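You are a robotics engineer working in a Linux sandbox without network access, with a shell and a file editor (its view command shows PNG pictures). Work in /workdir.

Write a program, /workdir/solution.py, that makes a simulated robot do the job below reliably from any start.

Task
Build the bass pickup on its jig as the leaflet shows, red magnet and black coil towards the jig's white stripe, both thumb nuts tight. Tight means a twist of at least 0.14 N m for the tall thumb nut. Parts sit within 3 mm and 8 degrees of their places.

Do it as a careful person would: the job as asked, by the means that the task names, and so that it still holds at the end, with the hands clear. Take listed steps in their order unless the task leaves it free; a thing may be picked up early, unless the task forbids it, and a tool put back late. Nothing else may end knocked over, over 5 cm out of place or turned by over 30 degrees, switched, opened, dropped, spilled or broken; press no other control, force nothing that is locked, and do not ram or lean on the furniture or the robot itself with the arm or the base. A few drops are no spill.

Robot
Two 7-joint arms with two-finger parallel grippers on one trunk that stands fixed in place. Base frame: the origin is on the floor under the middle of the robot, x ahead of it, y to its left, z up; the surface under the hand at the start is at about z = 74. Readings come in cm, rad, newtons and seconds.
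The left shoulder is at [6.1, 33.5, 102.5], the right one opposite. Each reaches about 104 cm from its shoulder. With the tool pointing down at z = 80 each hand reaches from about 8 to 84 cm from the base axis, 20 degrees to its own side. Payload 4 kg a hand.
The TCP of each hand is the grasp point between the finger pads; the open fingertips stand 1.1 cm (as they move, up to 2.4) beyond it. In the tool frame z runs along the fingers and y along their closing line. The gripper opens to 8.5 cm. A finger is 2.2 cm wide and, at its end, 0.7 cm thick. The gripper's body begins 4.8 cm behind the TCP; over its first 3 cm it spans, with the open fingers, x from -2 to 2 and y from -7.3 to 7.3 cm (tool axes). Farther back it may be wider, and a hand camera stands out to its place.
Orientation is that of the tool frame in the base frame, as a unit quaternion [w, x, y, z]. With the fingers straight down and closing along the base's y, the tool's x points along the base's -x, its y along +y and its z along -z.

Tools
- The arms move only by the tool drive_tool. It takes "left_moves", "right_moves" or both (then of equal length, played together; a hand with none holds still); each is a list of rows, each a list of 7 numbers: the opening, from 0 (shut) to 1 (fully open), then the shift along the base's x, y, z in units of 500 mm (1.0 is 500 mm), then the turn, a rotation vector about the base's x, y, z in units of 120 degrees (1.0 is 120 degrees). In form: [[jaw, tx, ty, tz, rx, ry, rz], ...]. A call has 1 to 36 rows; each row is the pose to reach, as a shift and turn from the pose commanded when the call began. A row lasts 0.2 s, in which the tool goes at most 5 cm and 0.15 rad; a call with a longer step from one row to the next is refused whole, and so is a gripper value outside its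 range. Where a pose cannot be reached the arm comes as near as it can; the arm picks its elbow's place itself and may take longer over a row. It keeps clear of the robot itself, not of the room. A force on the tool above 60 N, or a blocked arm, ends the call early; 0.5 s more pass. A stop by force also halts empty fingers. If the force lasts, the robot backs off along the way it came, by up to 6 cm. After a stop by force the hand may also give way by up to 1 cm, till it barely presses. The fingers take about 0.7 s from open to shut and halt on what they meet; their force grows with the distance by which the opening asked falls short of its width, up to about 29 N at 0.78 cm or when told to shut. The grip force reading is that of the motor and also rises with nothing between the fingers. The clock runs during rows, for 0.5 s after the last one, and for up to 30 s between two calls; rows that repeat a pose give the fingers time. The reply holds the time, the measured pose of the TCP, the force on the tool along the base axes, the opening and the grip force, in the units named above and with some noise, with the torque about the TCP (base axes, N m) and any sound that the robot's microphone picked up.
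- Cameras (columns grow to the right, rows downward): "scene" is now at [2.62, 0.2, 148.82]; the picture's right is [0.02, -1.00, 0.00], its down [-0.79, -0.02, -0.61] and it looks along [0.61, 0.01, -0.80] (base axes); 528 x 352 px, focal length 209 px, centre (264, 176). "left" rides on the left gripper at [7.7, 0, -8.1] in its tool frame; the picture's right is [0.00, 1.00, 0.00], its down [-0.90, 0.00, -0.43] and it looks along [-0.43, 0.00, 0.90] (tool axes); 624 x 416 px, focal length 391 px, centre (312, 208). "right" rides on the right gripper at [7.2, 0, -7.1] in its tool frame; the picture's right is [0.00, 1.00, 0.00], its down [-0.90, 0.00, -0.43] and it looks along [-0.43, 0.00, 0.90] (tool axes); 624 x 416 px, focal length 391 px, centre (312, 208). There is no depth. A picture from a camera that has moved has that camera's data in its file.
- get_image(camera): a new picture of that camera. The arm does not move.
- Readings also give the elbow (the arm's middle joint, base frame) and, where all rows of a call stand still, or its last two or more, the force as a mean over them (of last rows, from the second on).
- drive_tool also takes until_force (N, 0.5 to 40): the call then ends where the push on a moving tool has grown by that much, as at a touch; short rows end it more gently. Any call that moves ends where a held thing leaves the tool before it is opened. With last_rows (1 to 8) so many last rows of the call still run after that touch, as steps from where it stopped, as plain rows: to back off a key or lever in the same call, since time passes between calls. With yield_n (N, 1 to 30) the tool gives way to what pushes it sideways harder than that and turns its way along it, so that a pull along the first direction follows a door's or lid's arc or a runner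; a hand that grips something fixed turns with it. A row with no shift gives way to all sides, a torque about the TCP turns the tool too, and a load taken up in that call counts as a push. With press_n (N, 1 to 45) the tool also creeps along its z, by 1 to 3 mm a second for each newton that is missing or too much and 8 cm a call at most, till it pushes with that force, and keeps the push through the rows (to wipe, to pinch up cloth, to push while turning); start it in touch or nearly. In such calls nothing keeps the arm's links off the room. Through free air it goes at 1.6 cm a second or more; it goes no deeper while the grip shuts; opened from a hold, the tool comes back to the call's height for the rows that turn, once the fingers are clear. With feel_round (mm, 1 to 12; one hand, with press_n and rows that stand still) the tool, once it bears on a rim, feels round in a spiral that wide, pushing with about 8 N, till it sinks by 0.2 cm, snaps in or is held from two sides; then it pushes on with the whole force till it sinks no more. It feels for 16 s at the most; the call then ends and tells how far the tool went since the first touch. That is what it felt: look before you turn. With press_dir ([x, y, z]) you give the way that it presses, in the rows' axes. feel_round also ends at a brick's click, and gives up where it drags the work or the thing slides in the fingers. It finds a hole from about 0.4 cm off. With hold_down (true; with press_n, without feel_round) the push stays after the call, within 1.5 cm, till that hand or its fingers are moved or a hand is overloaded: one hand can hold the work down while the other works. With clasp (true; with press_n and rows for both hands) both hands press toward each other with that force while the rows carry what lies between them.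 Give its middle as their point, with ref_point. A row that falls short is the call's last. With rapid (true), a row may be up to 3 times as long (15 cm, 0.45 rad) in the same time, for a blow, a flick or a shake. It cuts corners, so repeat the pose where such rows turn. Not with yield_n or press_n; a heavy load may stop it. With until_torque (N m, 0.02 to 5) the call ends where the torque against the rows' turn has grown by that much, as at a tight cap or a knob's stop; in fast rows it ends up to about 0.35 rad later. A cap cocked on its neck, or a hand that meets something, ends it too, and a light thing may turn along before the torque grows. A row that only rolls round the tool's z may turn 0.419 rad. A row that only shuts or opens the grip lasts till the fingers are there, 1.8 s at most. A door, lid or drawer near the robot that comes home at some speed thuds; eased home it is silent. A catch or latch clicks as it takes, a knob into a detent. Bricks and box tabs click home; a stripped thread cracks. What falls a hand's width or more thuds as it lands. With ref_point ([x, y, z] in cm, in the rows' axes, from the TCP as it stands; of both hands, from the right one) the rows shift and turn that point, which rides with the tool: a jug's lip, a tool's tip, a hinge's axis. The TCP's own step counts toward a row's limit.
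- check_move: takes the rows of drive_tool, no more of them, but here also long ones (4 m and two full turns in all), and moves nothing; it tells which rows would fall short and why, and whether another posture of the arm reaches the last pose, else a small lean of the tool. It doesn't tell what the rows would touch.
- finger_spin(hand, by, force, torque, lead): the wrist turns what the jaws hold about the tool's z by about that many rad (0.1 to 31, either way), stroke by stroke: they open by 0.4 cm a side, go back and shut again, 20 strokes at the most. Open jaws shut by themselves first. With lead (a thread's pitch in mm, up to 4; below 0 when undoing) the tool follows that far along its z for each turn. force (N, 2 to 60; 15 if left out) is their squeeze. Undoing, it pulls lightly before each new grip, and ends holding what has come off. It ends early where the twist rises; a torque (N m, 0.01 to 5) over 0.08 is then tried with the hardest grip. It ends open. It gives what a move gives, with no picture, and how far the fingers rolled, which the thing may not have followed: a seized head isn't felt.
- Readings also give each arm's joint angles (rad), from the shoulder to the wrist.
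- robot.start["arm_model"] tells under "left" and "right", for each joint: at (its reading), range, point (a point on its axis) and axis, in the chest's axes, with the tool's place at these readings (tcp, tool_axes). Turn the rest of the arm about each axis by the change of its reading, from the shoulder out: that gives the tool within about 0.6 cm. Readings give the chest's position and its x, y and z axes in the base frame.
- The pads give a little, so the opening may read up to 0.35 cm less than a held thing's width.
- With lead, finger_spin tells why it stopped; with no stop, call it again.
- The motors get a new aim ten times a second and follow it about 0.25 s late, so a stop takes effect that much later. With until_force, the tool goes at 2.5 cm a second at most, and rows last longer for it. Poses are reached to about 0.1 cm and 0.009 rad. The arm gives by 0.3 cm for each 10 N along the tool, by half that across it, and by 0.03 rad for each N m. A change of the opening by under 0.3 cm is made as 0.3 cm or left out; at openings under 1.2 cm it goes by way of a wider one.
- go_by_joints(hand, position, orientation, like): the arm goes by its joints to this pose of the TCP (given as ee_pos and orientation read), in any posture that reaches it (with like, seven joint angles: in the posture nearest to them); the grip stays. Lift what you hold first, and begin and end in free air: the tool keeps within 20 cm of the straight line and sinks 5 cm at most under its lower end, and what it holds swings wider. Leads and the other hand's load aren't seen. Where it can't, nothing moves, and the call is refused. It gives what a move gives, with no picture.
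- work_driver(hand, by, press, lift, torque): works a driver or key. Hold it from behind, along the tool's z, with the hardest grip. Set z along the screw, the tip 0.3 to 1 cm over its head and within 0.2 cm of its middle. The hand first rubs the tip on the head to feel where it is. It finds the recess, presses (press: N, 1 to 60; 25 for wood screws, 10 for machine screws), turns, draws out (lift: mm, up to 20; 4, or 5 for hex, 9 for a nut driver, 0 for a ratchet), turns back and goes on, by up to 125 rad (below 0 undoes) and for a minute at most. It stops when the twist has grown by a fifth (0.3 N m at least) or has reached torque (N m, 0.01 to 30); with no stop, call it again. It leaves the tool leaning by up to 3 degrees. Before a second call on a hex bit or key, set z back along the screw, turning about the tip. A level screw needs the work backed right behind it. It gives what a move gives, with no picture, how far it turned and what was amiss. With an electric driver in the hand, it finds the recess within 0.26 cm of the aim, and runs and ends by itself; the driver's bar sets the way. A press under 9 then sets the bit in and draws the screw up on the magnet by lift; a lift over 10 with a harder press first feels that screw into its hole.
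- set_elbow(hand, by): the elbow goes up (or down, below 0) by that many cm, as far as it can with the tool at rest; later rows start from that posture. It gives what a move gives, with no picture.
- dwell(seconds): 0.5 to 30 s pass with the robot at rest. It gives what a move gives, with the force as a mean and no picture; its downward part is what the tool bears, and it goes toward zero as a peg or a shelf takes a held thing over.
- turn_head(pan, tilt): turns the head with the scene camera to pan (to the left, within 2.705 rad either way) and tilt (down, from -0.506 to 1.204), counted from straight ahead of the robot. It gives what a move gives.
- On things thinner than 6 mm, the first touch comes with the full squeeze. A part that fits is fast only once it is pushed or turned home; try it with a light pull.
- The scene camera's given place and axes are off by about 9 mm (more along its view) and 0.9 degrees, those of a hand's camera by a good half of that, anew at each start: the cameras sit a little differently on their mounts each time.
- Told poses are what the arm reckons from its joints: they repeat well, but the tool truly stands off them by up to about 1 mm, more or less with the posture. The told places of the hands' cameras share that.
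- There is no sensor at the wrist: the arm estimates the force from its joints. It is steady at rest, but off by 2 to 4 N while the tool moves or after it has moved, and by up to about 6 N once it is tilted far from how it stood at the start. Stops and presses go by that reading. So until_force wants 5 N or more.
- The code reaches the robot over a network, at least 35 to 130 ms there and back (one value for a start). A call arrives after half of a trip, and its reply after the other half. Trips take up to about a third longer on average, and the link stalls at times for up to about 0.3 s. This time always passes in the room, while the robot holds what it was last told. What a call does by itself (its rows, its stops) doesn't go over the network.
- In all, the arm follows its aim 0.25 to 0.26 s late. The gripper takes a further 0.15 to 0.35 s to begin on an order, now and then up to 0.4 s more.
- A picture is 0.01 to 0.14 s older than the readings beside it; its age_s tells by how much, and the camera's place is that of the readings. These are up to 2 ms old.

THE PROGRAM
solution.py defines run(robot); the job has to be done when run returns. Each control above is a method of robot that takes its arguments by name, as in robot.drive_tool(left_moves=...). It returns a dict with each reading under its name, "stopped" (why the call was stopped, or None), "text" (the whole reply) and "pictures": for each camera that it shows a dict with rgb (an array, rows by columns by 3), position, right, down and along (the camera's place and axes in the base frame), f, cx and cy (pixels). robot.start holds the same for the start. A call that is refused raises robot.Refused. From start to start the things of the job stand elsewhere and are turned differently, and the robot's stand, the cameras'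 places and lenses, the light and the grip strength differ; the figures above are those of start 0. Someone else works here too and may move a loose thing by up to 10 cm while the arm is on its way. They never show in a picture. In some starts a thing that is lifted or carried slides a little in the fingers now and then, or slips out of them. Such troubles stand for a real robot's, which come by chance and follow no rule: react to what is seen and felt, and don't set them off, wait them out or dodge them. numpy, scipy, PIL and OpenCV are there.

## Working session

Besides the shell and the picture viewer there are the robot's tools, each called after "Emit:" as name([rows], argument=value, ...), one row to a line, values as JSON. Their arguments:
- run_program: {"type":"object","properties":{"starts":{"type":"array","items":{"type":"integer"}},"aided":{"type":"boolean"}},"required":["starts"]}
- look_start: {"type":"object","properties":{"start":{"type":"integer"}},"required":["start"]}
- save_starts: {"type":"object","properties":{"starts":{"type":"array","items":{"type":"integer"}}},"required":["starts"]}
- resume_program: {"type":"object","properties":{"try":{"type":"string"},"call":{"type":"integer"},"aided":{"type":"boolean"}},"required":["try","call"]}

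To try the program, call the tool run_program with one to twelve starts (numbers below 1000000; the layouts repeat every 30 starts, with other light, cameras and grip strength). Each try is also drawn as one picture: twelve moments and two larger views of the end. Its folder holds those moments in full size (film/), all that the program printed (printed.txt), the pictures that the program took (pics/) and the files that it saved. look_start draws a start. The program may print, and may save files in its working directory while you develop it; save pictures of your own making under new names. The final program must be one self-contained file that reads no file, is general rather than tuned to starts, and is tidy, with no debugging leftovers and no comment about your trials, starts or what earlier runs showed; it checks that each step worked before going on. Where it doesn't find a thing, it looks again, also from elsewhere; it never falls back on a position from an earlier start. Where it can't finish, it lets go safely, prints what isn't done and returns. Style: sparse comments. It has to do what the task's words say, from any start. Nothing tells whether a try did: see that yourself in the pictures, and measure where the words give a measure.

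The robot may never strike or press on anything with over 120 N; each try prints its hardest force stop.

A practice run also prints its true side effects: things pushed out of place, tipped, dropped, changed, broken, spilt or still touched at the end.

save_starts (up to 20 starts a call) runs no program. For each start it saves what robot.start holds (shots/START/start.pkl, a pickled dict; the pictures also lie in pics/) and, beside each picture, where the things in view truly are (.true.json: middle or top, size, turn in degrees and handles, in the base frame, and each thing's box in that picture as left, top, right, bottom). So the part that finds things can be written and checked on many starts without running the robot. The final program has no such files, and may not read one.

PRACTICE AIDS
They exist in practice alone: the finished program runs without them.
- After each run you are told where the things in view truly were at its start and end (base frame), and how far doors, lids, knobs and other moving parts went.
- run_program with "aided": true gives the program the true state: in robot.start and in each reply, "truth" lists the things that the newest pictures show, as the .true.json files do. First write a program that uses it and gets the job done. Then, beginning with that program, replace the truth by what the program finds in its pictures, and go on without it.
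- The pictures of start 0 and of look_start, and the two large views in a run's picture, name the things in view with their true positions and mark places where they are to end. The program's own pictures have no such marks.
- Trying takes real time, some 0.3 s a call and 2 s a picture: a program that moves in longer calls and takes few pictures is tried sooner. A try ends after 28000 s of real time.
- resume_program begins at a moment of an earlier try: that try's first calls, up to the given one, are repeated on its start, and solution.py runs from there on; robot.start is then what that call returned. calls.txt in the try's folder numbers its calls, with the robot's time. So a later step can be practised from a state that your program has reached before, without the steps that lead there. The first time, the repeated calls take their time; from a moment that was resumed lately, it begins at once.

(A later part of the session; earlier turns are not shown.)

Emit:
run_program(starts=[2,3,5,7], aided=true)

```text
start 2: the program ran to its end; ended at 1223 s after 613 calls; force stops 0; side effects: none; picture: runs/021_start2/film.png
truly, at the start (base frame, cm): brass base plate middle [69.5, 23.1, 76.8], turned 101.0 degrees; red bar magnet middle [45.9, 7.9, 74.5], turned -42.0 degrees; black coil middle [69.0, -22.8, 75.5], turned 119.0 degrees; pole piece middle [79.1, 3.2, 75.2], turned 52.0 degrees; pole piece middle [70.7, -35.9, 76.0], turned 128.0 degrees; pole piece middle [62.9, -40.9, 75.2], turned 108.0 degrees; pole piece middle [54.1, -6.2, 75.2], turned 51.0 degrees; blue bar magnet middle [58.4, -8.3, 74.5], turned 90.0 degrees; cream coil middle [74.0, -6.5, 74.7], turned 96.0 degrees; pole piece middle [75.9, -14.7, 75.2], turned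 -23.0 degrees; pole piece middle [82.7, -8.8, 75.2], turned -129.0 degrees; pole piece middle [75.1, 2.2, 75.2], turned 105.0 degrees; pole piece middle [53.0, -25.7, 75.2], turned 168.0 degrees; pickup cover middle [55.7, 25.4, 76.2], turned -19.0 degrees; tall thumb nut middle [50.1, -32.6, 74.8], turned 121.0 degrees; tall thumb nut middle [78.3, -37.0, 75.3], turned -54.0 degrees
truly, at the end (base frame, cm): brass base plate middle [66.6, -5.9, 76.8], turned -90.0 degrees; pickup cover middle [66.6, -5.9, 77.2], turned -90.0 degrees; tall thumb nut middle [50.1, -32.6, 74.8], turned 121.0 degrees; red cage nut middle [65.4, 56.2, 91.0], turned -90.0 degrees; burnt valve middle [66.6, 35.5, 79.1], turned -90.0 degrees; valve cage middle [65.4, 56.2, 84.7], turned -90.0 degrees; valve holding block middle [66.6, 35.5, 75.0], turned -90.0 degrees; folded blue t-shirt middle [14.5, -73.4, 77.1], turned -179.0 degrees
c70 the base plate slipped out of the fingers; looking again
c344 the cover is not home; looking again
c612 Stopped: the base plate could not be put in its place
c613 Not done: base plate not in place, black coil not in place, cream coil not in place, cover not in place, thumb nut not in place, thumb nut not in place, thumb nut not tight, thumb nut not tight
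c613 real time 1348 s, cpu 174 s

start 3: the program ran to its end; ended at 1347 s after 470 calls; force stops 0; side effects: none; picture: runs/021_start3/film.png
truly, at the start (base frame, cm): brass base plate middle [82.9, 21.3, 76.0], turned 42.0 degrees; red bar magnet middle [47.0, 3.3, 74.5], turned -112.0 degrees; black coil middle [70.2, -21.9, 75.1], turned -19.0 degrees; pole piece middle [68.3, -40.6, 76.0], turned -58.0 degrees; pole piece middle [41.2, -35.0, 75.2], turned 117.0 degrees; pole piece middle [78.7, -43.2, 75.2], turned -69.0 degrees; blue bar magnet middle [66.6, 19.4, 75.3], turned -44.0 degrees; cream coil middle [74.2, -33.5, 75.5], turned -54.0 degrees; pole piece middle [53.1, -7.1, 75.2], turned -165.0 degrees; pole piece middle [69.4, -4.1, 75.2], turned -162.0 degrees; pole piece middle [52.2, -1.6, 75.2], turned -71.0 degrees; pole piece middle [45.5, -29.0, 75.2], turned -82.0 degrees; pickup cover middle [51.6, 20.0, 76.2], turned 112.0 degrees; tall thumb nut middle [70.9, -14.0, 74.8], turned 59.0 degrees; tall thumb nut middle [55.6, -21.0, 74.8], turned 124.0 degrees; pole piece board middle [63.6, -32.5, 74.8], turned -90.0 degrees
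truly, at the end (base frame, cm): brass base plate middle [61.5, -10.9, 76.8], turned -90.0 degrees; red bar magnet middle [60.4, -10.9, 75.9], turned -90.0 degrees; blue bar magnet middle [62.7, -10.9, 75.9], turned -90.0 degrees; pole piece middle [62.7, -11.9, 77.6], turned -99.0 degrees; pole piece middle [62.6, -13.8, 77.6], turned -109.0 degrees; pole piece middle [62.7, -10.0, 77.6], turned -16.0 degrees; pickup cover middle [61.6, -11.1, 77.0], turned 90.0 degrees; tall thumb nut middle [61.6, -17.4, 77.9], turned 40.0 degrees; tall thumb nut middle [61.6, -4.6, 77.9], turned 59.0 degrees; red cage nut middle [60.4, 51.2, 91.0], turned -90.0 degrees; new valve middle [60.4, 44.7, 83.6], turned -90.0 degrees; valve cage middle [60.4, 51.2, 84.7], turned -90.0 degrees; valve amplifier tone knob middle [55.3, 51.5, 77.2], turned to 0.0 degrees (shut 0.0, open 300.0); burnt valve middle [61.6, 30.5, 79.1], turned -90.0 degrees; valve amplifier volume knob middle [55.3, 57.2, 77.2], turned to 0.0 degrees (shut 0.0, open 300.0); valve holding block middle [61.6, 30.5, 75.0], turned -90.0 degrees
truly, parts that move: valve amplifier tone knob turns from 0 (shut) to 300 (open) degrees: 0 at the start, 0 to 0 on the way, 0 at the end; valve amplifier volume knob turns from 0 (shut) to 300 (open) degrees: 0 at the start, 0 to 0 on the way, 0 at the end
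c83 the red magnet is not where it was seen; looking again
c470 The pickup is built.
c470 real time 1636 s, cpu 133 s

start 5: the program ran to its end; ended at 1078 s after 437 calls; force stops 0; side effects: none; picture: runs/021_start5/film.png
truly, at the start (base frame, cm): brass base plate middle [46.3, 23.7, 76.4], turned 141.0 degrees; red bar magnet middle [44.1, 15.0, 75.3], turned -77.0 degrees; black coil middle [71.6, -22.9, 74.7], turned 78.0 degrees; pole piece middle [49.5, -13.4, 75.2], turned -178.0 degrees; pole piece middle [58.5, -30.8, 76.0], turned 154.0 degrees; pole piece middle [44.6, -6.4, 75.2], turned -67.0 degrees; pole piece middle [61.2, -27.1, 76.0], turned -174.0 degrees; blue bar magnet middle [71.0, 17.1, 74.5], turned 61.0 degrees; cream coil middle [66.8, -9.6, 74.7], turned 120.0 degrees; pole piece middle [68.3, -0.3, 75.2], turned -57.0 degrees; pole piece middle [62.6, 4.1, 75.2], turned 79.0 degrees; pole piece middle [62.2, 1.3, 75.2], turned -164.0 degrees; pickup cover middle [42.5, 1.8, 75.6], turned 11.0 degrees; tall thumb nut middle [36.2, -6.5, 74.8], turned 157.0 degrees; tall thumb nut middle [80.2, -34.2, 74.8], turned -2.0 degrees; pole piece board middle [57.6, -30.2, 74.8], turned -93.0 degrees
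truly, at the end (base frame, cm): brass base plate middle [56.7, -6.1, 76.8], turned -90.0 degrees; red bar magnet middle [55.6, -6.0, 75.9], turned -90.0 degrees; black coil middle [71.6, -22.9, 74.7], turned 78.0 degrees; blue bar magnet middle [57.8, -6.0, 75.9], turned -89.0 degrees; cream coil middle [66.8, -9.6, 74.7], turned 120.0 degrees; pole piece middle [29.8, -20.5, 75.2], turned -14.0 degrees; pickup cover middle [41.8, 0.6, 75.6], turned 3.0 degrees; tall thumb nut middle [36.2, -6.5, 74.8], turned 157.0 degrees; tall thumb nut middle [80.2, -34.2, 74.8], turned -2.0 degrees; new valve middle [55.4, 49.7, 83.6], turned -90.0 degrees; burnt valve middle [56.6, 35.5, 79.1], turned -90.0 degrees; valve cage middle [55.4, 56.2, 84.7], turned -90.0 degrees; valve holding block middle [56.6, 35.5, 75.0], turned -90.0 degrees; pole piece board middle [57.6, -30.2, 74.8], turned -93.0 degrees; valve amplifier middle [59.9, 56.0, 82.7], turned -90.0 degrees
truly, parts that move: valve amplifier tone knob turns from 0 (shut) to 300 (open) degrees: 0 at the start, 0 to 0 on the way, 0 at the end; valve amplifier volume knob turns from 0 (shut) to 300 (open) degrees: 0 at the start, 0 to 0 on the way, 0 at the end
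c62 the base plate slipped out of the fingers; looking again
c96 the red magnet is not where it was seen; looking again
c133 the blue magnet is not where it was seen; looking again
c148 the fingers missed the blue magnet; looking again
c162 the fingers met something over the blue magnet; looking again
c204 the fingers met something over the blue magnet; looking again
c227 the blue magnet slipped out of the fingers; looking again
c259 there is no way to take the black coil; looking again
c266 there is no way to take the black coil; looking again
c273 there is no way to take the black coil; looking again
c280 there is no way to take the black coil; looking again
c287 there is no way to take the black coil; looking again
c294 there is no way to take the black coil; looking again
c406 there is no way to take the black coil; looking again
c423 there is no way to take the black coil; looking again
c434 Stopped: the black coil could not be put in its place
c437 Not done: black coil not in place, cream coil not in place, pole piece not in place, pole piece not in place, pole piece not in place, pole piece not in place, pole piece not in place, pole piece not in place, pole piece not in place, pole piece not in place, cover not in place, thumb nut not in place, thumb nut not in place, thumb nut not tight, thumb nut not tight
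c437 real time 1237 s, cpu 334 s

start 7: the program ran to its end; ended at 589 s after 280 calls; force stops 0; side effects: none; picture: runs/021_start7/film.png
truly, at the start (base frame, cm): brass base plate middle [78.1, 17.8, 76.1], turned -89.0 degrees; red bar magnet middle [76.0, -8.3, 74.5], turned 77.0 degrees; black coil middle [48.5, -5.9, 74.7], turned -139.0 degrees; pole piece middle [72.9, 1.8, 75.2], turned -172.0 degrees; pole piece middle [55.1, -0.9, 75.2], turned 123.0 degrees; pole piece middle [66.2, -34.1, 76.0], turned -3.0 degrees; pole piece middle [69.2, -7.2, 75.2], turned 79.0 degrees; blue bar magnet middle [45.1, 6.7, 74.5], turned 165.0 degrees; cream coil middle [36.4, -29.9, 74.7], turned 86.0 degrees; pole piece middle [47.1, -19.2, 75.2], turned 175.0 degrees; pole piece middle [60.8, -34.0, 76.0], turned 4.0 degrees; pole piece middle [78.4, -29.0, 75.2], turned -122.0 degrees; pole piece middle [58.1, -43.5, 75.2], turned -94.0 degrees; pickup cover middle [52.2, 13.8, 76.4], turned 7.0 degrees; tall thumb nut middle [67.3, -12.4, 74.8], turned -110.0 degrees; tall thumb nut middle [72.9, -36.0, 75.3], turned -120.0 degrees
truly, at the end (base frame, cm): brass base plate middle [78.1, 17.8, 76.1], turned -89.0 degrees; red bar magnet middle [76.0, -8.3, 74.5], turned 77.0 degrees; black coil middle [48.5, -5.9, 74.7], turned -139.0 degrees; pole piece middle [72.9, 1.8, 75.2], turned -172.0 degrees; blue bar magnet middle [45.1, 6.7, 74.5], turned 165.0 degrees; cream coil middle [36.4, -29.9, 74.7], turned 86.0 degrees; pickup cover middle [52.2, 13.8, 76.4], turned 7.0 degrees; tall thumb nut middle [67.3, -12.4, 74.8], turned -110.0 degrees; tall thumb nut middle [72.9, -36.0, 75.3], turned -120.0 degrees; new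 valve middle [60.4, 49.7, 83.6], turned -90.0 degrees; red cage nut middle [60.4, 56.2, 91.0], turned -90.0 degrees; burnt valve middle [61.6, 35.5, 79.1], turned -90.0 degrees; valve cage middle [60.4, 56.2, 84.7], turned -90.0 degrees; valve amplifier tone knob middle [55.3, 56.5, 77.2], turned to 0.0 degrees (shut 0.0, open 300.0); valve holding block middle [61.6, 35.5, 75.0], turned -90.0 degrees; valve amplifier volume knob middle [55.3, 62.2, 77.2], turned to 0.0 degrees (shut 0.0, open 300.0)
truly, parts that move: valve amplifier tone knob turns from 0 (shut) to 300 (open) degrees: 0 at the start, 0 to 0 on the way, 0 at the end; valve amplifier volume knob turns from 0 (shut) to 300 (open) degrees: 0 at the start, 0 to 0 on the way, 0 at the end
c54 there is no way to take the base plate; looking again
c62 there is no way to take the base plate; looking again
c71 there is no way to take the base plate; looking again
c266 there is no way to take the base plate; looking again
c277 Stopped: the base plate could not be put in its place
c280 Not done: base plate not in place, red magnet not in place, blue magnet not in place, black coil not in place, cream coil not in place, pole piece not in place, pole piece not in place, pole piece not in place, pole piece not in place, pole piece not in place, pole piece not in place, pole piece not in place, pole piece not in place, cover not in place, thumb nut not in place, thumb nut not in place, thumb nut not tight, thumb nut not tight
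c280 real time 698 s, cpu 114 s
```

```bash
cd /workdir; cut -c1-220 runs/021_start3/log.txt | grep -v "candidate" | head -150
```

```text
c0 via clearing right False 1.13 None [-17.37 1.51 -1.17|0.003 0.006 -3.140] 
c33 via clearing right False 1.14 None [-12.99 -0.05 0.00|0.002 -0.005 0.000] 
c55 board [64.92 11.88] -87.74 [0.5  0.62] 
c55 board [ 63.68 -32.49] -89.81 [0.32 0.68] 
c55 furniture [59.25 44.88] 7.75 9.00 90.00 
c55 furniture [87.62 40.25] 17.00 11.25 90.00 
c55 furniture [62.   31.12] 7.75 7.50 90.00 
c55 furniture [ 87.5  -12.38] 45.25 13.50 90.00 
c55 surveyed [ 61.56 -10.98  75.16] 
c55 PLAN base plate [82.86 21.33 74.47] seat left 3.25 -30.00 4.48 0.00 
c56 via clearing left False False None [53.76 -12.06 -14.40|0.211 -0.438 0.700] 
c62 inspect base plate [0.67] 0.89 [-0.01 -0.01 -0.02|-0.014 -0.011 0.000]  T[[[82.90 21.30 76.00] 42.00 3]] <o001=c60> <o002=c62>
c63 descended [-0.01 0.01 0.04|-0.003 0.003 0.002] False 4.53 
c64 gripped 2.67 2.68 28.90 [1.10 -0.70 1.00] 
c65 via clearing left True False None [-24.17 -38.30 2.59|-0.050 -0.041 -2.297] 
c69 load 0.81 0.18 [-0.01 -0.01 -0.00|0.001 -0.018 0.002] 
c69 base 0.68 0.29 [-0.10 -0.01 0.01|0.000 0.000 0.004]  <o003=c69>
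c69 error [-0.09 -0.03 0.06|-0.016 0.002 0.004] 
c71 load 0.81 0.18 [0.00 -0.00 -0.00|0.000 -0.002 0.001] 
c71 base 0.67 0.30 [-0.11 -0.02 0.00|0.000 0.000 0.006]  <o004=c71>
c71 error [-0.02 -0.03 0.03|-0.007 0.002 0.006] 
c72 descent False 0.04 0.00 [-0.04  0.   -0.    0.   -0.  ] [0.30 0.80 1.30] 
c78 sits base plate 0.81 0.73 [-0.03 -0.01  0.12] 0.01 0.01 
c78 check True  T[[[61.50 -10.90 76.80] -90.00 0]] <o005=c76> <o006=c78>
c78 PLAN red magnet [47.01  3.33 74.  ] seat right 0.08 0.00 2.88 0.00 
c83 inspect red magnet [0.44 0.31] 0.01 [-0.02 0.10 0.13|0.036 -0.012 0.018]  T[] <o007=c81> <o008=c83>
the red magnet is not where it was seen; looking again
c90 sits red magnet 0.38 0.78 [-0.09 -0.   -0.45] 0.03 0.00 
c94 sits red magnet 0.33 1.44 [ 0.02 -0.08 -0.54] 0.01 0.00 
c94 check False  T[] <o009=c92> <o010=c94>
c96 pressed red magnet -0.61 False [-1.20 -0.80 -1.10] 
c97 looked again [47.01  3.33 74.96] [0 0 0 0 0 0 0 0]  <o011=c86> <o012=c88> <o013=c90>
c97 PLAN red magnet [46.6  11.13 73.89] aside right 0.78 0.00 2.80 0.00 
c101 inspect red magnet [0.74 0.52] 0.75 [0.09 -0.06 0.05|-0.011 -0.051 -0.008]  T[[[46.70 11.10 74.50] -112.00 0]] <o014=c99> <o015=c101>
c101 PLAN red magnet [46.69 11.07 73.94] seat right 0.08 0.00 2.88 0.00 
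c105 inspect red magnet [0.75 0.56] 0.74 [-0.00 0.01 0.02|0.000 0.000 -0.000]  T[[[46.70 11.10 74.50] -112.00 0]] <o016=c103> <o017=c105>
c106 descended [0.04 -0.02 0.01|-0.000 0.003 -0.006] False 2.92 
c107 gripped 1.07 1.08 29.20 [0.30 -0.50 0.50] 
c110 load 0.67 0.53 [-0.04 0.04 0.01|0.009 0.007 -0.004] 
c110 base 0.73 0.56 [-0.03 -0.01 0.02|0.000 0.000 -0.001]  <o018=c110>
c110 error [-0.06 0.02 -0.03|-0.018 -0.004 -0.006] 
c112 load 0.66 0.49 [-0.00 -0.00 0.00|0.001 0.001 0.000] 
c112 base 0.74 0.53 [0.00 -0.01 0.02|0.000 0.000 0.001]  <o019=c112>
c112 error [0.04 -0.11 0.04|-0.005 -0.005 0.005] 
c114 load 0.62 0.56 [-0.01 0.01 0.01|0.001 0.001 -0.002] 
c114 base 0.71 0.54 [0.01 0.00 0.03|0.000 0.000 0.000]  <o020=c114>
c114 error [0.02 0.01 -0.04|0.002 0.002 -0.006] 
c115 descent False -0.00 0.00 [-0.03  0.05 -0.01  0.    0.  ] [-0.20 -1.50 1.60] 
c121 sits red magnet 0.74 1.78 [0.04 0.05 0.04] 0.02 0.00 
c121 check True  T[[[60.50 -10.90 75.90] -90.00 0]] <o021=c119> <o022=c121>
c121 PLAN blue magnet [66.63 19.45 74.82] seat left 1.00 0.00 2.88 0.11 
c126 inspect blue magnet [0.79 0.60] 0.78 [-0.04 -0.03 -0.05|0.000 -0.000 0.003]  T[[[66.60 19.40 75.30] -44.00 0]] <o023=c124> <o024=c126>
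c127 descended [0.02 -0.01 0.04|0.003 0.004 -0.004] False 2.88 
c128 gripped 1.07 1.08 28.60 [-1.20 -0.90 0.40] 
c131 load 0.78 0.62 [0.04 0.01 -0.07|-0.001 0.004 0.002] 
c131 base 0.78 0.43 [-0.03 0.00 0.02|0.000 0.000 -0.005]  <o025=c131>
c131 error [-0.05 -0.00 -0.01|0.006 0.005 -0.010] 
c133 load 0.74 0.62 [0.01 -0.00 -0.02|-0.001 0.001 -0.000] 
c133 base 0.76 0.50 [-0.05 -0.03 0.02|0.000 0.000 -0.005]  <o026=c133>
c133 error [0.00 0.03 -0.01|-0.002 0.005 0.005] 
c134 descent False 0.14 0.11 [-0.   -0.02  0.    0.    0.  ] [-0.30 -0.50 -0.90] 
c140 sits blue magnet 0.79 1.98 [-0.01 -0.01  0.11] 0.04 0.01 
c140 check True  T[[[62.70 -11.00 75.90] -90.00 0]] <o027=c138> <o028=c140>
c140 PLAN black coil [ 70.26 -22.07  74.49] seat right 0.39 0.00 3.95 0.00 
c140 via clearing left False 1.08 None [-26.64 47.78 14.71|-0.004 -0.002 1.569] 
c147 inspect black coil [0.70] 0.63 [-0.05 -0.03 0.02|-0.001 -0.003 0.002]  T[[[70.20 -21.90 75.10] -19.00 11]] <o029=c145> <o030=c147>
c148 descended [-0.07 -0.08 -0.03|-0.002 -0.003 0.001] False 4.00 
c150 gripped 2.15 2.15 28.80 [-0.70 -0.60 -0.40] 
c153 load 0.64 0.88 [0.01 0.04 0.03|-0.003 -0.002 -0.004] 
c153 base 0.76 0.41 [-0.02 0.01 -0.00|0.000 0.000 0.000]  <o031=c153>
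c153 error [-0.10 -0.02 -0.02|-0.003 0.002 0.003] 
c155 load 0.66 0.88 [-0.01 0.01 0.01|-0.002 0.001 0.001] 
c155 base 0.78 0.38 [-0.01 0.03 -0.00|0.000 0.000 0.001]  <o032=c155>
c155 error [0.03 0.00 0.02|-0.004 0.004 -0.004] 
c156 descent False 0.11 0.00 [-0.03  0.07 -0.01  0.   -0.  ] [-1.90 -0.60 3.90] 
c162 sits black coil 0.70 1.84 [ 0.02 -0.01  0.03] 0.00 0.00 
c162 check True  T[[[60.40 -11.00 77.10] 90.00 0]] <o033=c160> <o034=c162>
c162 PLAN cream coil [ 74.32 -33.46  74.78] seat right 2.13 0.00 3.95 1.00 
c166 inspect cream coil [0.80] 0.85 [-0.10 0.04 -0.02|0.000 0.000 0.000]  T[[[74.20 -33.50 75.50] -54.00 0]] <o035=c164> <o036=c166>
c167 descended [0.00 0.01 0.07|-0.001 0.001 0.000] False 3.95 
c168 gripped 2.15 2.15 28.70 [0.40 -0.10 -0.70] 
c171 load 0.85 0.58 [0.03 0.05 -0.10|0.002 0.011 -0.000] 
c171 base 0.74 0.31 [0.01 -0.02 -0.00|0.000 0.000 0.003]  <o037=c171>
c171 error [-0.05 -0.02 -0.07|-0.014 -0.001 0.001] 
c173 load 0.87 0.58 [-0.00 0.00 0.00|-0.000 -0.001 -0.000] 
c173 base 0.74 0.28 [0.02 -0.01 -0.00|0.000 0.000 0.005]  <o038=c173>
c173 error [0.05 -0.03 -0.05|-0.005 -0.001 0.003] 
c174 descent False 1.17 1.20 [ 0.06  0.02 -0.    0.01  0.  ] [-1.10 -0.30 -0.50] 
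c180 sits cream coil 0.83 1.70 [ 0.02 -0.    0.03] 0.01 0.00 
c180 check True  T[[[62.70 -11.00 77.10] -90.00 0]] <o039=c178> <o040=c180>
c180 PLAN pole piece [ 68.47 -40.63  74.74] seat right 0.07 0.00 2.74 0.00 
c184 inspect pole piece [0.56] 0.43 [-0.07 -0.04 0.24|0.001 0.000 0.000]  T[[[68.30 -40.60 76.00] -58.00 0]] <o041=c182> <o042=c184>
c185 descended [0.02 0.02 -0.05|-0.001 -0.006 0.001] False 2.75 
c186 gripped 0.95 0.94 29.40 [-0.70 0.10 -1.00] 
c189 load 0.72 0.39 [-0.07 0.04 0.08|0.011 0.003 -0.000] 
c189 base 0.84 0.46 [0.02 -0.04 0.02|0.000 0.000 0.001]  <o043=c189>
c189 error [0.04 0.01 0.15|-0.001 -0.013 -0.003] 
c191 load 0.61 0.40 [-0.01 -0.00 0.03|0.004 0.003 -0.000] 
c191 base 0.83 0.41 [0.01 -0.01 0.03|0.000 0.000 0.001]  <o044=c191>
c191 error [-0.04 0.00 -0.02|-0.008 -0.003 0.006] 
c192 descent False 0.07 0.00 [-0.05  0.01 -0.01 -0.   -0.  ] [-1.10 -0.30 2.60] 
c198 sits pole piece 0.41 1.13 [ 0.04 -0.01  0.04] 0.00 0.00 
c198 check False  T[[[62.70 -8.20 77.60] 40.00 0]] <o045=c196> <o046=c198>
c200 pressed pole piece 0.10 True [0.20 -0.40 0.70] 
c201 PLAN pole piece [52.24 -1.59 73.94] seat right 0.07 0.00 2.74 0.00 
c205 inspect pole piece [0.65] 0.61 [-0.00 -0.04 0.01|-0.000 0.000 -0.000]  T[[[52.20 -1.60 75.20] -71.00 0]] <o047=c203> <o048=c205>
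c206 descended [-0.00 -0.00 0.01|-0.007 -0.003 0.001] False 2.73 
c207 gripped 0.95 0.94 28.60 [-0.20 -0.70 0.60] 
c210 load 0.74 0.40 [-0.11 0.05 0.04|0.006 0.022 -0.000] 
c210 base 0.84 0.44 [0.02 -0.03 0.03|0.000 0.000 0.003]  <o049=c210>
c210 error [-0.03 0.06 0.08|-0.027 -0.003 0.003] 
c212 load 0.68 0.55 [-0.00 0.02 0.02|-0.002 0.005 0.000] 
c212 base 0.84 0.42 [0.02 -0.05 0.05|0.000 0.000 0.002]  <o050=c212>
c212 error [0.03 -0.05 -0.01|-0.014 -0.002 0.003] 
c213 descent False -0.08 0.00 [-0.06  0.04  0.01  0.01  0.  ] [0.00 0.10 2.40] 
c219 sits pole piece 0.45 1.13 [0.03 0.04 0.04] 0.00 0.00 
c219 check True  T[[[62.80 -10.00 77.60] -17.00 0]] <o051=c217> <o052=c219>
c219 PLAN pole piece [53.17 -7.1  73.94] seat right 0.07 0.00 2.74 0.00 
c223 inspect pole piece [0.55] 0.46 [-0.09 -0.08 0.01|0.000 -0.000 -0.000]  T[[[53.10 -7.10 75.20] -165.00 0]] <o053=c221> <o054=c223>
c224 descended [0.02 -0.01 -0.01|-0.000 -0.000 -0.004] False 2.73 
c225 gripped 0.93 0.94 28.70 [-0.50 1.00 0.60] 
c228 load 0.70 0.40 [-0.03 0.05 0.07|0.007 0.022 -0.000] 
c228 base 0.83 0.44 [0.03 0.00 0.04|0.000 0.000 0.001]  <o055=c228>
c228 error [-0.02 -0.05 0.11|-0.031 -0.008 0.006] 
c230 load 0.69 0.40 [-0.01 -0.00 0.02|0.002 0.005 -0.000] 
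c230 base 0.83 0.41 [0.03 -0.02 0.03|0.000 0.000 0.001]  <o056=c230>
c230 error [-0.02 0.01 -0.01|-0.011 -0.002 -0.002] 
c231 descent False -0.06 0.00 [-0.01  0.    0.01 -0.   -0.  ] [0.30 -2.40 2.70] 
c237 sits pole piece 0.40 1.13 [0.06 0.07 0.06] 0.00 0.00 
c237 check False  T[[[62.80 -11.90 77.60] -96.00 0]] <o057=c235> <o058=c237>
c239 pressed pole piece 0.09 True [-0.30 0.50 -0.10] 
c240 PLAN pole piece [69.4  -4.08 73.96] seat right 0.08 0.00 2.74 0.00 
c244 inspect pole piece [0.53] 0.48 [0.03 0.00 -0.01|-0.000 0.000 0.000]  T[[[69.40 -4.10 75.20] -162.00 0]] <o059=c242> <o060=c244>
c245 descended [-0.01 0.01 0.02|-0.006 -0.002 -0.001] False 2.73 
c246 gripped 0.95 0.94 28.80 [-0.50 -0.60 -1.00] 
c249 load 0.57 0.66 [-0.12 0.08 0.06|0.002 0.025 -0.000] 
c249 base 0.72 0.56 [0.06 0.04 0.05|0.000 0.000 0.000]  <o061=c249>
c249 error [-0.07 0.18 0.16|-0.028 -0.003 -0.001] 
c251 load 0.68 0.66 [-0.02 -0.01 0.02|0.001 0.001 -0.000] 
c251 base 0.71 0.49 [0.05 0.04 0.04|0.000 0.000 0.000]  <o062=c251>
c251 error [0.00 -0.07 -0.03|-0.007 0.000 0.000] 
c252 descent True 1.30 0.00 [-0.03 -0.04 -0.   -0.   -0.  ] [-0.30 -0.10 -0.40] 
c253 felt stopped in row 3 (right hand): it sank and bears again, or is held from two sides; the commanded pose is now the measured one -0.13 [ 0.14  0.26 -0.    0.01  0.  ] 
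c254 descent False -0.13 0.00 [ 0.01 -0.01 -0.    0.   -0.  ] [-0.30 -0.30 -0.80] 
c260 sits pole piece 0.49 1.04 [-0.09 -0.01 -0.06] 0.00 0.00 
c260 check True  T[[[62.60 -13.80 77.60] -108.00 0]] <o063=c258> <o064=c260>
c260 PLAN pole piece [ 45.59 -29.11  73.96] seat right 0.50 0.00 2.74 0.40 
c264 inspect pole piece [0.49] 0.48 [-0.02 0.01 -0.00|-0.000 0.000 -0.000]  T[[[45.50 -29.00 75.20] -82.00 0]] <o065=c262> <o066=c264>
c265 descended [-0.02 0.00 -0.03|-0.002 -0.000 0.003] False 2.75 
c266 gripped 0.95 0.94 28.60 [1.30 -0.80 -1.00] 
```

View /workdir/runs/021_start3/film.png

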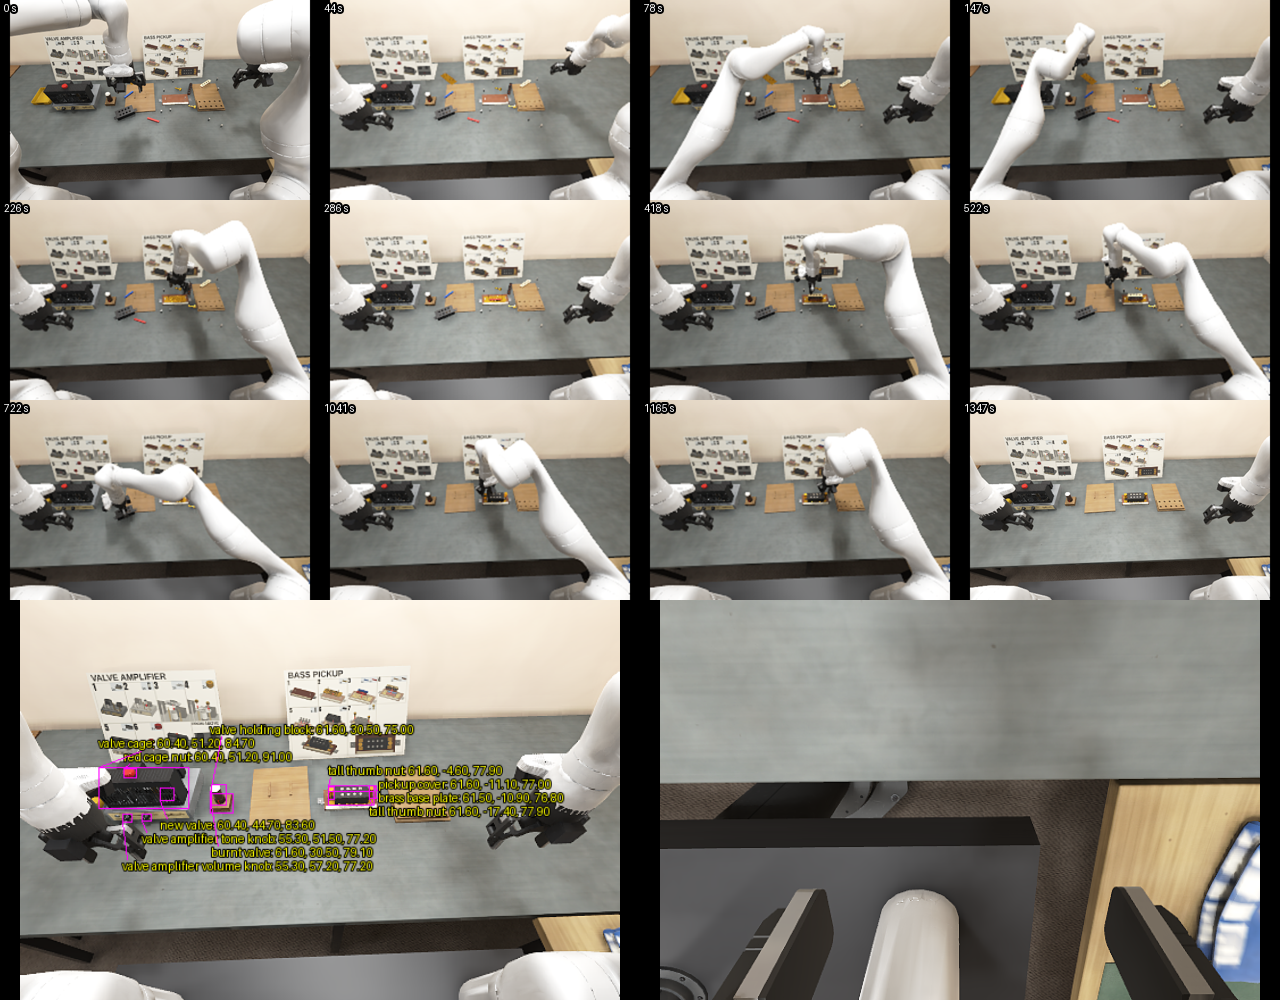

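```bash
cd /workdir; cut -c1-260 runs/021_start3/log.txt | grep -v "candidate" | tail -n +150 | grep -v " base \| error \|descended\|gripped" | tail -70
```

```text
c300 check True  T[[[60.30 -9.90 77.60] -146.00 0]] <o076=c298> <o077=c300>
c300 PLAN pole piece [ 78.85 -43.17  73.94] seat right 0.77 -10.00 2.74 0.20 
c304 inspect pole piece [0.62] 0.52 [-0.20 -0.06 0.02|-0.000 0.000 0.000]  T[[[78.70 -43.20 75.20] -69.00 0]] <o078=c302> <o079=c304>
c310 load 0.69 0.43 [0.00 -0.00 -0.02|0.003 0.015 0.000] 
c312 load 0.60 0.41 [0.06 0.02 0.01|-0.001 0.030 -0.000] 
c314 load 0.60 0.65 [0.04 0.06 0.01|0.002 0.024 0.000] 
c316 load 0.60 0.65 [-0.07 -0.01 -0.00|0.003 -0.026 0.000] 
c318 descent False 0.06 0.00 [-0.05 -0.02  0.   -0.   -0.  ] [-1.20 -0.50 4.00] 
c324 sits pole piece 0.60 1.14 [-0.08  0.1  -0.04] 0.00 0.00 
c324 check True  T[[[60.30 -11.80 77.60] 30.00 0]] <o084=c322> <o085=c324>
c324 PLAN pole piece [ 77.98 -10.97  73.98] seat right 2.36 20.00 2.74 0.20 
c328 inspect pole piece [0.58] 0.55 [-0.13 -0.01 -0.02|-0.000 -0.000 0.000]  T[[[78.00 -10.90 75.20] 36.00 0]] <o086=c326> <o087=c328>
c333 load 0.68 0.73 [-0.13 0.08 0.07|-0.001 0.005 0.001] 
c335 load 0.71 0.73 [0.01 0.00 0.00|-0.002 0.004 0.001] 
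c336 descent False 0.11 0.10 [-0.03 -0.01  0.   -0.    0.  ] [-1.60 -3.30 -1.00] 
c342 sits pole piece 0.52 1.09 [-0.1   0.04 -0.03] 0.00 0.00 
c342 check True  T[[[60.40 -13.80 77.60] -47.00 0]] <o090=c340> <o091=c342>
c342 PLAN cover [51.85 19.97 74.62] seat right 0.13 0.00 6.80 0.00 
c346 inspect cover [0.65] 0.70 [-0.02 -0.05 -0.08|-0.004 0.006 0.006]  T[[[51.60 20.00 76.20] 112.00 7]] <o092=c344> <o093=c346>
c351 load 0.72 0.73 [-0.07 0.06 -0.05|-0.004 -0.009 -0.001] 
c353 load 0.74 0.72 [0.00 0.00 -0.00|-0.001 0.000 0.000] 
c354 descent False 0.13 0.00 [-0.09 -0.02  0.    0.   -0.  ] [0.00 -0.30 4.70] 
c360 sits cover 0.65 1.67 [-0.02  0.    0.05] 0.01 0.00 
c360 check True  T[[[61.60 -11.00 77.00] 90.00 0]] <o096=c358> <o097=c360>
c360 PLAN thumb nut [ 55.55 -21.07  73.98] turn right 1.51 -44.00 2.56 0.00 
c360 via clearing right False 1.11 None [-6.43 -10.13 -0.72|0.749 -0.141 -0.354] 
c366 inspect thumb nut [0.55] 0.57 [0.14 0.02 -0.01|0.000 -0.000 -0.010]  T[[[55.60 -21.00 74.80] 124.00 82]] <o098=c364> <o099=c366>
c371 load 0.67 0.84 [0.04 0.03 -0.12|0.012 0.007 -0.008] 
c371 held  <o100=c371>
c373 set down False [0.02 -0.00 -0.04|-0.001 -0.004 0.000] [-0.60 -2.80 0.00] 
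c375 PLAN thumb nut [ 48.   -14.    73.96] seat right 0.01 0.00 3.76 0.00 
c379 inspect thumb nut [0.59] 0.55 [0.02 0.00 -0.01|0.001 0.000 -0.000]  T[[[48.00 -14.00 76.30] 99.00 0]] <o101=c377> <o102=c379>
c384 load 0.58 0.90 [-0.03 0.06 -0.07|0.000 0.005 0.000] 
c386 load 0.62 0.84 [-0.02 -0.01 -0.01|0.001 -0.006 0.000] 
c387 descent False 0.06 0.00 [-0.01  0.06  0.    0.    0.  ] [2.70 -1.20 3.70] 
c393 sits thumb nut 0.61 2.00 [0.13 0.05 0.06] 0.01 0.00 
c393 check True  T[[[61.60 -4.60 78.40] 113.00 0]] <o105=c391> <o106=c393>
c393 PLAN thumb nut [ 70.89 -14.05  73.99] aside right 1.25 0.00 2.96 0.00 
c397 inspect thumb nut [0.48] 0.46 [0.01 0.01 -0.02|-0.000 0.000 0.016]  T[[[70.90 -14.00 74.80] 59.00 82]] <o107=c395> <o108=c397>
c400 via clearing right True 1.05 None [-23.17 4.51 -0.54|-0.001 -0.002 -1.833] 
c404 load 0.55 0.84 [-0.05 0.04 0.00|0.003 -0.020 -0.009] 
c404 held  <o109=c404>
c406 set down False [0.04 0.04 -0.02|0.002 0.006 0.003] [-0.40 -0.90 -0.30] 
c408 PLAN thumb nut [ 48.   -12.    73.96] turn right 0.45 -44.00 3.76 0.00 
c412 inspect thumb nut [0.60] 0.60 [0.12 -0.03 -0.03|-0.000 -0.001 0.001]  T[[[48.20 -11.90 74.80] 9.00 82]] <o110=c410> <o111=c412>
c417 load 0.67 0.84 [0.12 0.04 -0.04|0.005 0.010 -0.002] 
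c417 held  <o112=c417>
c419 set down False [-0.05 0.00 -0.10|0.006 0.002 0.000] [-0.30 -2.00 0.80] 
c421 PLAN thumb nut [ 48.   -12.    73.96] seat right 0.00 0.00 3.76 0.00 
c425 inspect thumb nut [0.65] 0.62 [0.09 -0.04 0.01|0.001 -0.000 -0.000]  T[[[48.10 -12.00 76.30] 101.00 0]] <o113=c423> <o114=c425>
c430 load 0.74 0.87 [0.00 0.00 -0.04|0.014 0.007 -0.000] 
c432 load 0.71 0.87 [0.02 -0.01 -0.00|0.003 0.004 -0.000] 
c433 descent False 0.09 0.00 [-0.    0.02 -0.    0.   -0.  ] [-0.40 -2.20 2.80] 
c439 sits thumb nut 0.65 2.00 [ 0.01 -0.04  0.06] 0.01 0.00 
c439 check True  T[[[61.60 -17.40 78.40] 72.00 0]] <o117=c437> <o118=c439>
c443 spun 16.06 None 0.20 [-0.12 -0.12 -0.13|-0.005 0.013 2.789] strokes: 6 
c446 spun 15.71 None 0.40 [-0.17 -0.15 -0.19|-0.002 -0.009 0.002] strokes: 6 
c449 spun 6.41 the twist at the wrist rose to the torque asked for 0.49 [-0.20 -0.14 -0.15|0.010 -0.009 2.692] strokes: 5
stopped: the twist at the wrist rose to the torque asked for 
c451 tightened True  T[[[61.60 -4.60 77.90] 59.00 0]] <o119=c451>
c455 spun 15.53 None 0.20 [-0.07 0.03 -0.12|-0.015 0.006 -2.964] strokes: 6 
c458 spun 15.71 None 0.40 [-0.14 0.02 -0.10|-0.006 -0.003 -0.000] strokes: 6 
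c461 spun 7.75 it turns too hard, or the strokes slip, at about 0.24 N m 0.50 [-0.10 -0.04 0.01|0.006 0.005 1.349] strokes: 5
stopped: it turns too hard, or the strokes slip, at about 0.24 N m 
c463 tightened True  T[[[61.60 -17.40 77.90] 39.00 0]] <o120=c463>
c467 spun 3.91 the twist at the wrist rose to the torque asked for 0.57 [-0.14 -0.16 0.03|-0.000 0.006 -0.820] strokes: 4
stopped: the twist at the wrist rose to the torque asked for 
c469 tightened True  T[[[61.60 -4.60 77.90] 59.00 0]] <o121=c469>
The pickup is built.
real time 1636 s, cpu 133 s
```

```bash
cd /workdir; cut -c1-260 runs/021_start2/log.txt | grep -v " base 0\| error \|descended\|gripped" | awk '{n=substr($1,2)+0; if ((n>=55&&n<=110)||n>=315&&n<=420 || $1 !~ /^c[0-9]/) print}'
```

```text
c58 board [69.83 17.04] -92.11 [0.44 0.55] 
c58 board [ 68.66 -27.46] -89.99 [0.33 0.74] 
c58 candidate base plate 0 0.68 0.46 [69.56 22.98 75.24] 
c58 candidate cover 0 0.72 0.46 [55.93 25.43 74.56] 
c58 candidate black coil 0 0.80 0.46 [ 69.07 -22.76  74.8 ] 
c58 candidate cream coil 0 0.77 0.46 [74.1  -6.51 74.01] 
c58 furniture [90.62 43.25] 12.50 7.25 90.00 
c58 furniture [66.75 36.25] 8.00 7.50 90.00 
c58 furniture [90.12 -4.5 ] 8.25 45.50 0.00 
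c58 candidate red magnet 0 0.74 0.46 [45.98  7.91 74.01] 
c58 candidate blue magnet 0 0.68 0.46 [58.41 -8.3  74.01] 
c58 candidate thumb nut 1 0.60 0.36 [ 78.22 -36.8   74.53] 
c58 candidate thumb nut 1 0.58 0.36 [ 50.17 -32.55  74.01] 
c58 candidate pole piece 0 0.72 0.46 [79.14  3.25 73.99] 
c58 candidate pole piece 0 0.70 0.46 [75.2   2.17 73.99] 
c58 candidate pole piece 0 0.69 0.46 [ 53.04 -25.66  73.99] 
c58 candidate pole piece 0 0.68 0.46 [54.13 -6.2  74.  ] 
c58 candidate pole piece 0 0.66 0.46 [82.72 -8.81 74.01] 
c58 candidate pole piece 0 0.65 0.46 [ 75.93 -14.69  74.  ] 
c58 candidate pole piece 0 0.62 0.46 [ 62.94 -40.91  73.99] 
c58 candidate pole piece 0 0.55 0.46 [ 70.78 -35.88  74.79] 
c58 surveyed [66.63 -5.96 75.21] 
c58 PLAN base plate [69.56 22.98 75.24] seat left 0.65 0.00 4.48 0.00 
c63 inspect base plate [0.80] 0.79 [-0.08 -0.01 0.00|-0.005 0.004 -0.002]  T[[[69.50 23.10 76.80] 101.00 7]] <o001=c61> <o002=c63>
c69 load 0.69 0.48 [-0.01 -0.03 0.10|0.002 -0.011 -0.001] 
c70 slip stopped in row 5 (left hand): the held thing left the tool; the commanded pose is now the measured one 0.00 [66.58 -1.69 80.95] 
the base plate slipped out of the fingers; looking again
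c77 sits base plate 0.79 2.78 [ 0.01 -0.02 -0.01] 0.00 0.00 
c81 sits base plate 0.77 1.88 [-0.02 -0.01 -0.03] 0.00 0.00 
c81 check True  T[[[66.60 -6.00 76.80] -90.00 0]] <o004=c79> <o005=c81>
c81 looked again [66.58 -5.94 75.01] [0 0 0 0 0 0 0 0]  <o006=c73> <o007=c75> <o008=c77>
c81 PLAN red magnet [45.98  7.91 74.01] seat right 0.18 0.00 2.88 0.00 
c86 inspect red magnet [0.73 0.49] 0.76 [-0.01 -0.00 -0.01|-0.000 -0.000 -0.001]  T[[[45.90 7.90 74.50] -42.00 0]] <o009=c84> <o010=c86>
c91 load 0.67 0.60 [-0.03 0.02 0.04|-0.000 -0.007 0.002] 
c93 load 0.62 0.63 [-0.00 0.00 0.00|-0.000 0.001 -0.001] 
c94 descent False -0.01 0.00 [-0.01  0.03  0.    0.    0.  ] [0.10 3.30 1.60] 
c100 sits red magnet 0.74 1.35 [ 0.06 -0.   -0.01] 0.01 0.01 
c100 check True  T[[[65.50 -6.00 75.90] 90.00 0]] <o013=c98> <o014=c100>
c100 PLAN blue magnet [58.45 -8.33 74.01] seat right 0.24 0.00 2.88 0.11 
c104 inspect blue magnet [0.76 0.55] 0.80 [-0.05 -0.03 -0.09|-0.005 0.048 0.001]  T[[[58.40 -8.30 74.50] 90.00 0]] <o015=c102> <o016=c104>
c109 load 0.76 0.59 [0.02 0.02 0.03|-0.004 0.006 0.001] 
c319 sits pole piece 0.67 1.60 [-0.03 -0.05 -0.06] 0.00 0.00 
c319 check True  T[[[65.40 -8.90 77.60] 101.00 0]] <o084=c317> <o085=c319>
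c319 PLAN cover [55.93 25.43 74.56] seat left 1.00 0.00 6.80 0.00 
c324 inspect cover [0.72] 0.73 [-0.03 -0.03 -0.02|-0.002 -0.002 -0.002]  T[[[55.70 25.40 76.20] -19.00 5]] <o086=c322> <o087=c324>
c329 load 0.67 0.85 [-0.00 -0.04 -0.01|0.009 -0.004 0.003] 
c331 load 0.68 0.85 [0.00 0.00 -0.01|-0.001 0.001 -0.000] 
c332 descent True 2.33 0.00 [-0.04 -0.06 -0.   -0.   -0.  ] [-0.90 0.30 -0.70] 
c333 felt None -0.01 [-0.03 -0.08 -0.    0.   -0.01] 
c334 descent False -0.01 0.00 [-0.11  0.02  0.   -0.    0.  ] [-8.40 -1.90 9.50] 
c340 sits cover 0.70 1.83 [-0.02  0.03  0.14] 0.06 0.00 
c340 check False  T[[[66.70 -5.90 77.20] -90.00 3]] <o090=c338> <o091=c340>
c343 pressed cover 0.22 True [0.50 1.10 -1.60] 
the cover is not home; looking again
c351 sits black coil 0.14 2.06 [-0.39 -0.1  -0.81] 0.02 0.01 
c355 sits black coil 0.13 1.22 [-0.22 -0.15 -0.87] 0.03 0.01 
c355 check False  T[[[65.50 -6.00 77.10] -90.00 0]] <o092=c353> <o093=c355>
c355 sits cream coil 0.20 2.51 [ 0.54 -0.07  0.58] 0.11 0.01 
c359 sits cream coil 0.11 1.34 [ 0.21 -0.07 -0.1 ] 0.07 0.01 
c359 check False  T[[[67.80 -5.90 77.10] 90.00 0]] <o094=c357> <o095=c359>
c359 sits pole piece 0.44 2.89 [ 0.09 -0.05  0.07] 0.00 0.00 
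c359 sits pole piece 0.44 2.89 [0.01 0.01 0.03] 0.00 0.00 
c359 sits pole piece 0.45 2.93 [0.1  0.03 0.04] 0.00 0.00 
c359 sits pole piece 0.51 2.72 [ 0.11  0.03 -0.02] 0.00 0.00 
c359 sits pole piece 0.48 2.74 [0.01 0.02 0.02] 0.00 0.00 
c359 sits pole piece 0.42 3.00 [0.06 0.01 0.04] 0.00 0.00 
c359 sits pole piece 0.49 2.74 [0.1  0.04 0.03] 0.00 0.00 
c359 sits pole piece 0.51 2.76 [0.09 0.01 0.01] 0.00 0.00 
c359 sits base plate 0.19 2.59 [-0.    0.04  0.29] 0.02 0.00 
c363 sits base plate 0.11 1.49 [-0.31  0.03  0.07] 0.03 0.04 
c363 check False  T[[[66.60 -5.90 76.80] -90.00 0]] <o096=c361> <o097=c363>
c363 sits base plate 0.19 2.60 [0.   0.04 0.3 ] 0.02 0.00 
c363 candidate black coil 0 0.42 0.46 [65.03 -6.11 77.42] 
c363 looked again [66.63 -5.96 75.01] [1 1 1 1 0 0 0 0]  <o098=c347> <o099=c349> <o100=c351>
c405 via clearing right False 1.04 None [22.03 -30.04 0.04|-0.001 -0.002 0.004] 
c414 via clearing left False False None [-1.96 -26.79 -8.58|0.115 -0.430 0.515] 
Stopped: the base plate could not be put in its place
Not done: base plate not in place, black coil not in place, cream coil not in place, cover not in place, thumb nut not in place, thumb nut not in place, thumb nut not tight, thumb nut not tight
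real time 1348 s, cpu 174 s
```

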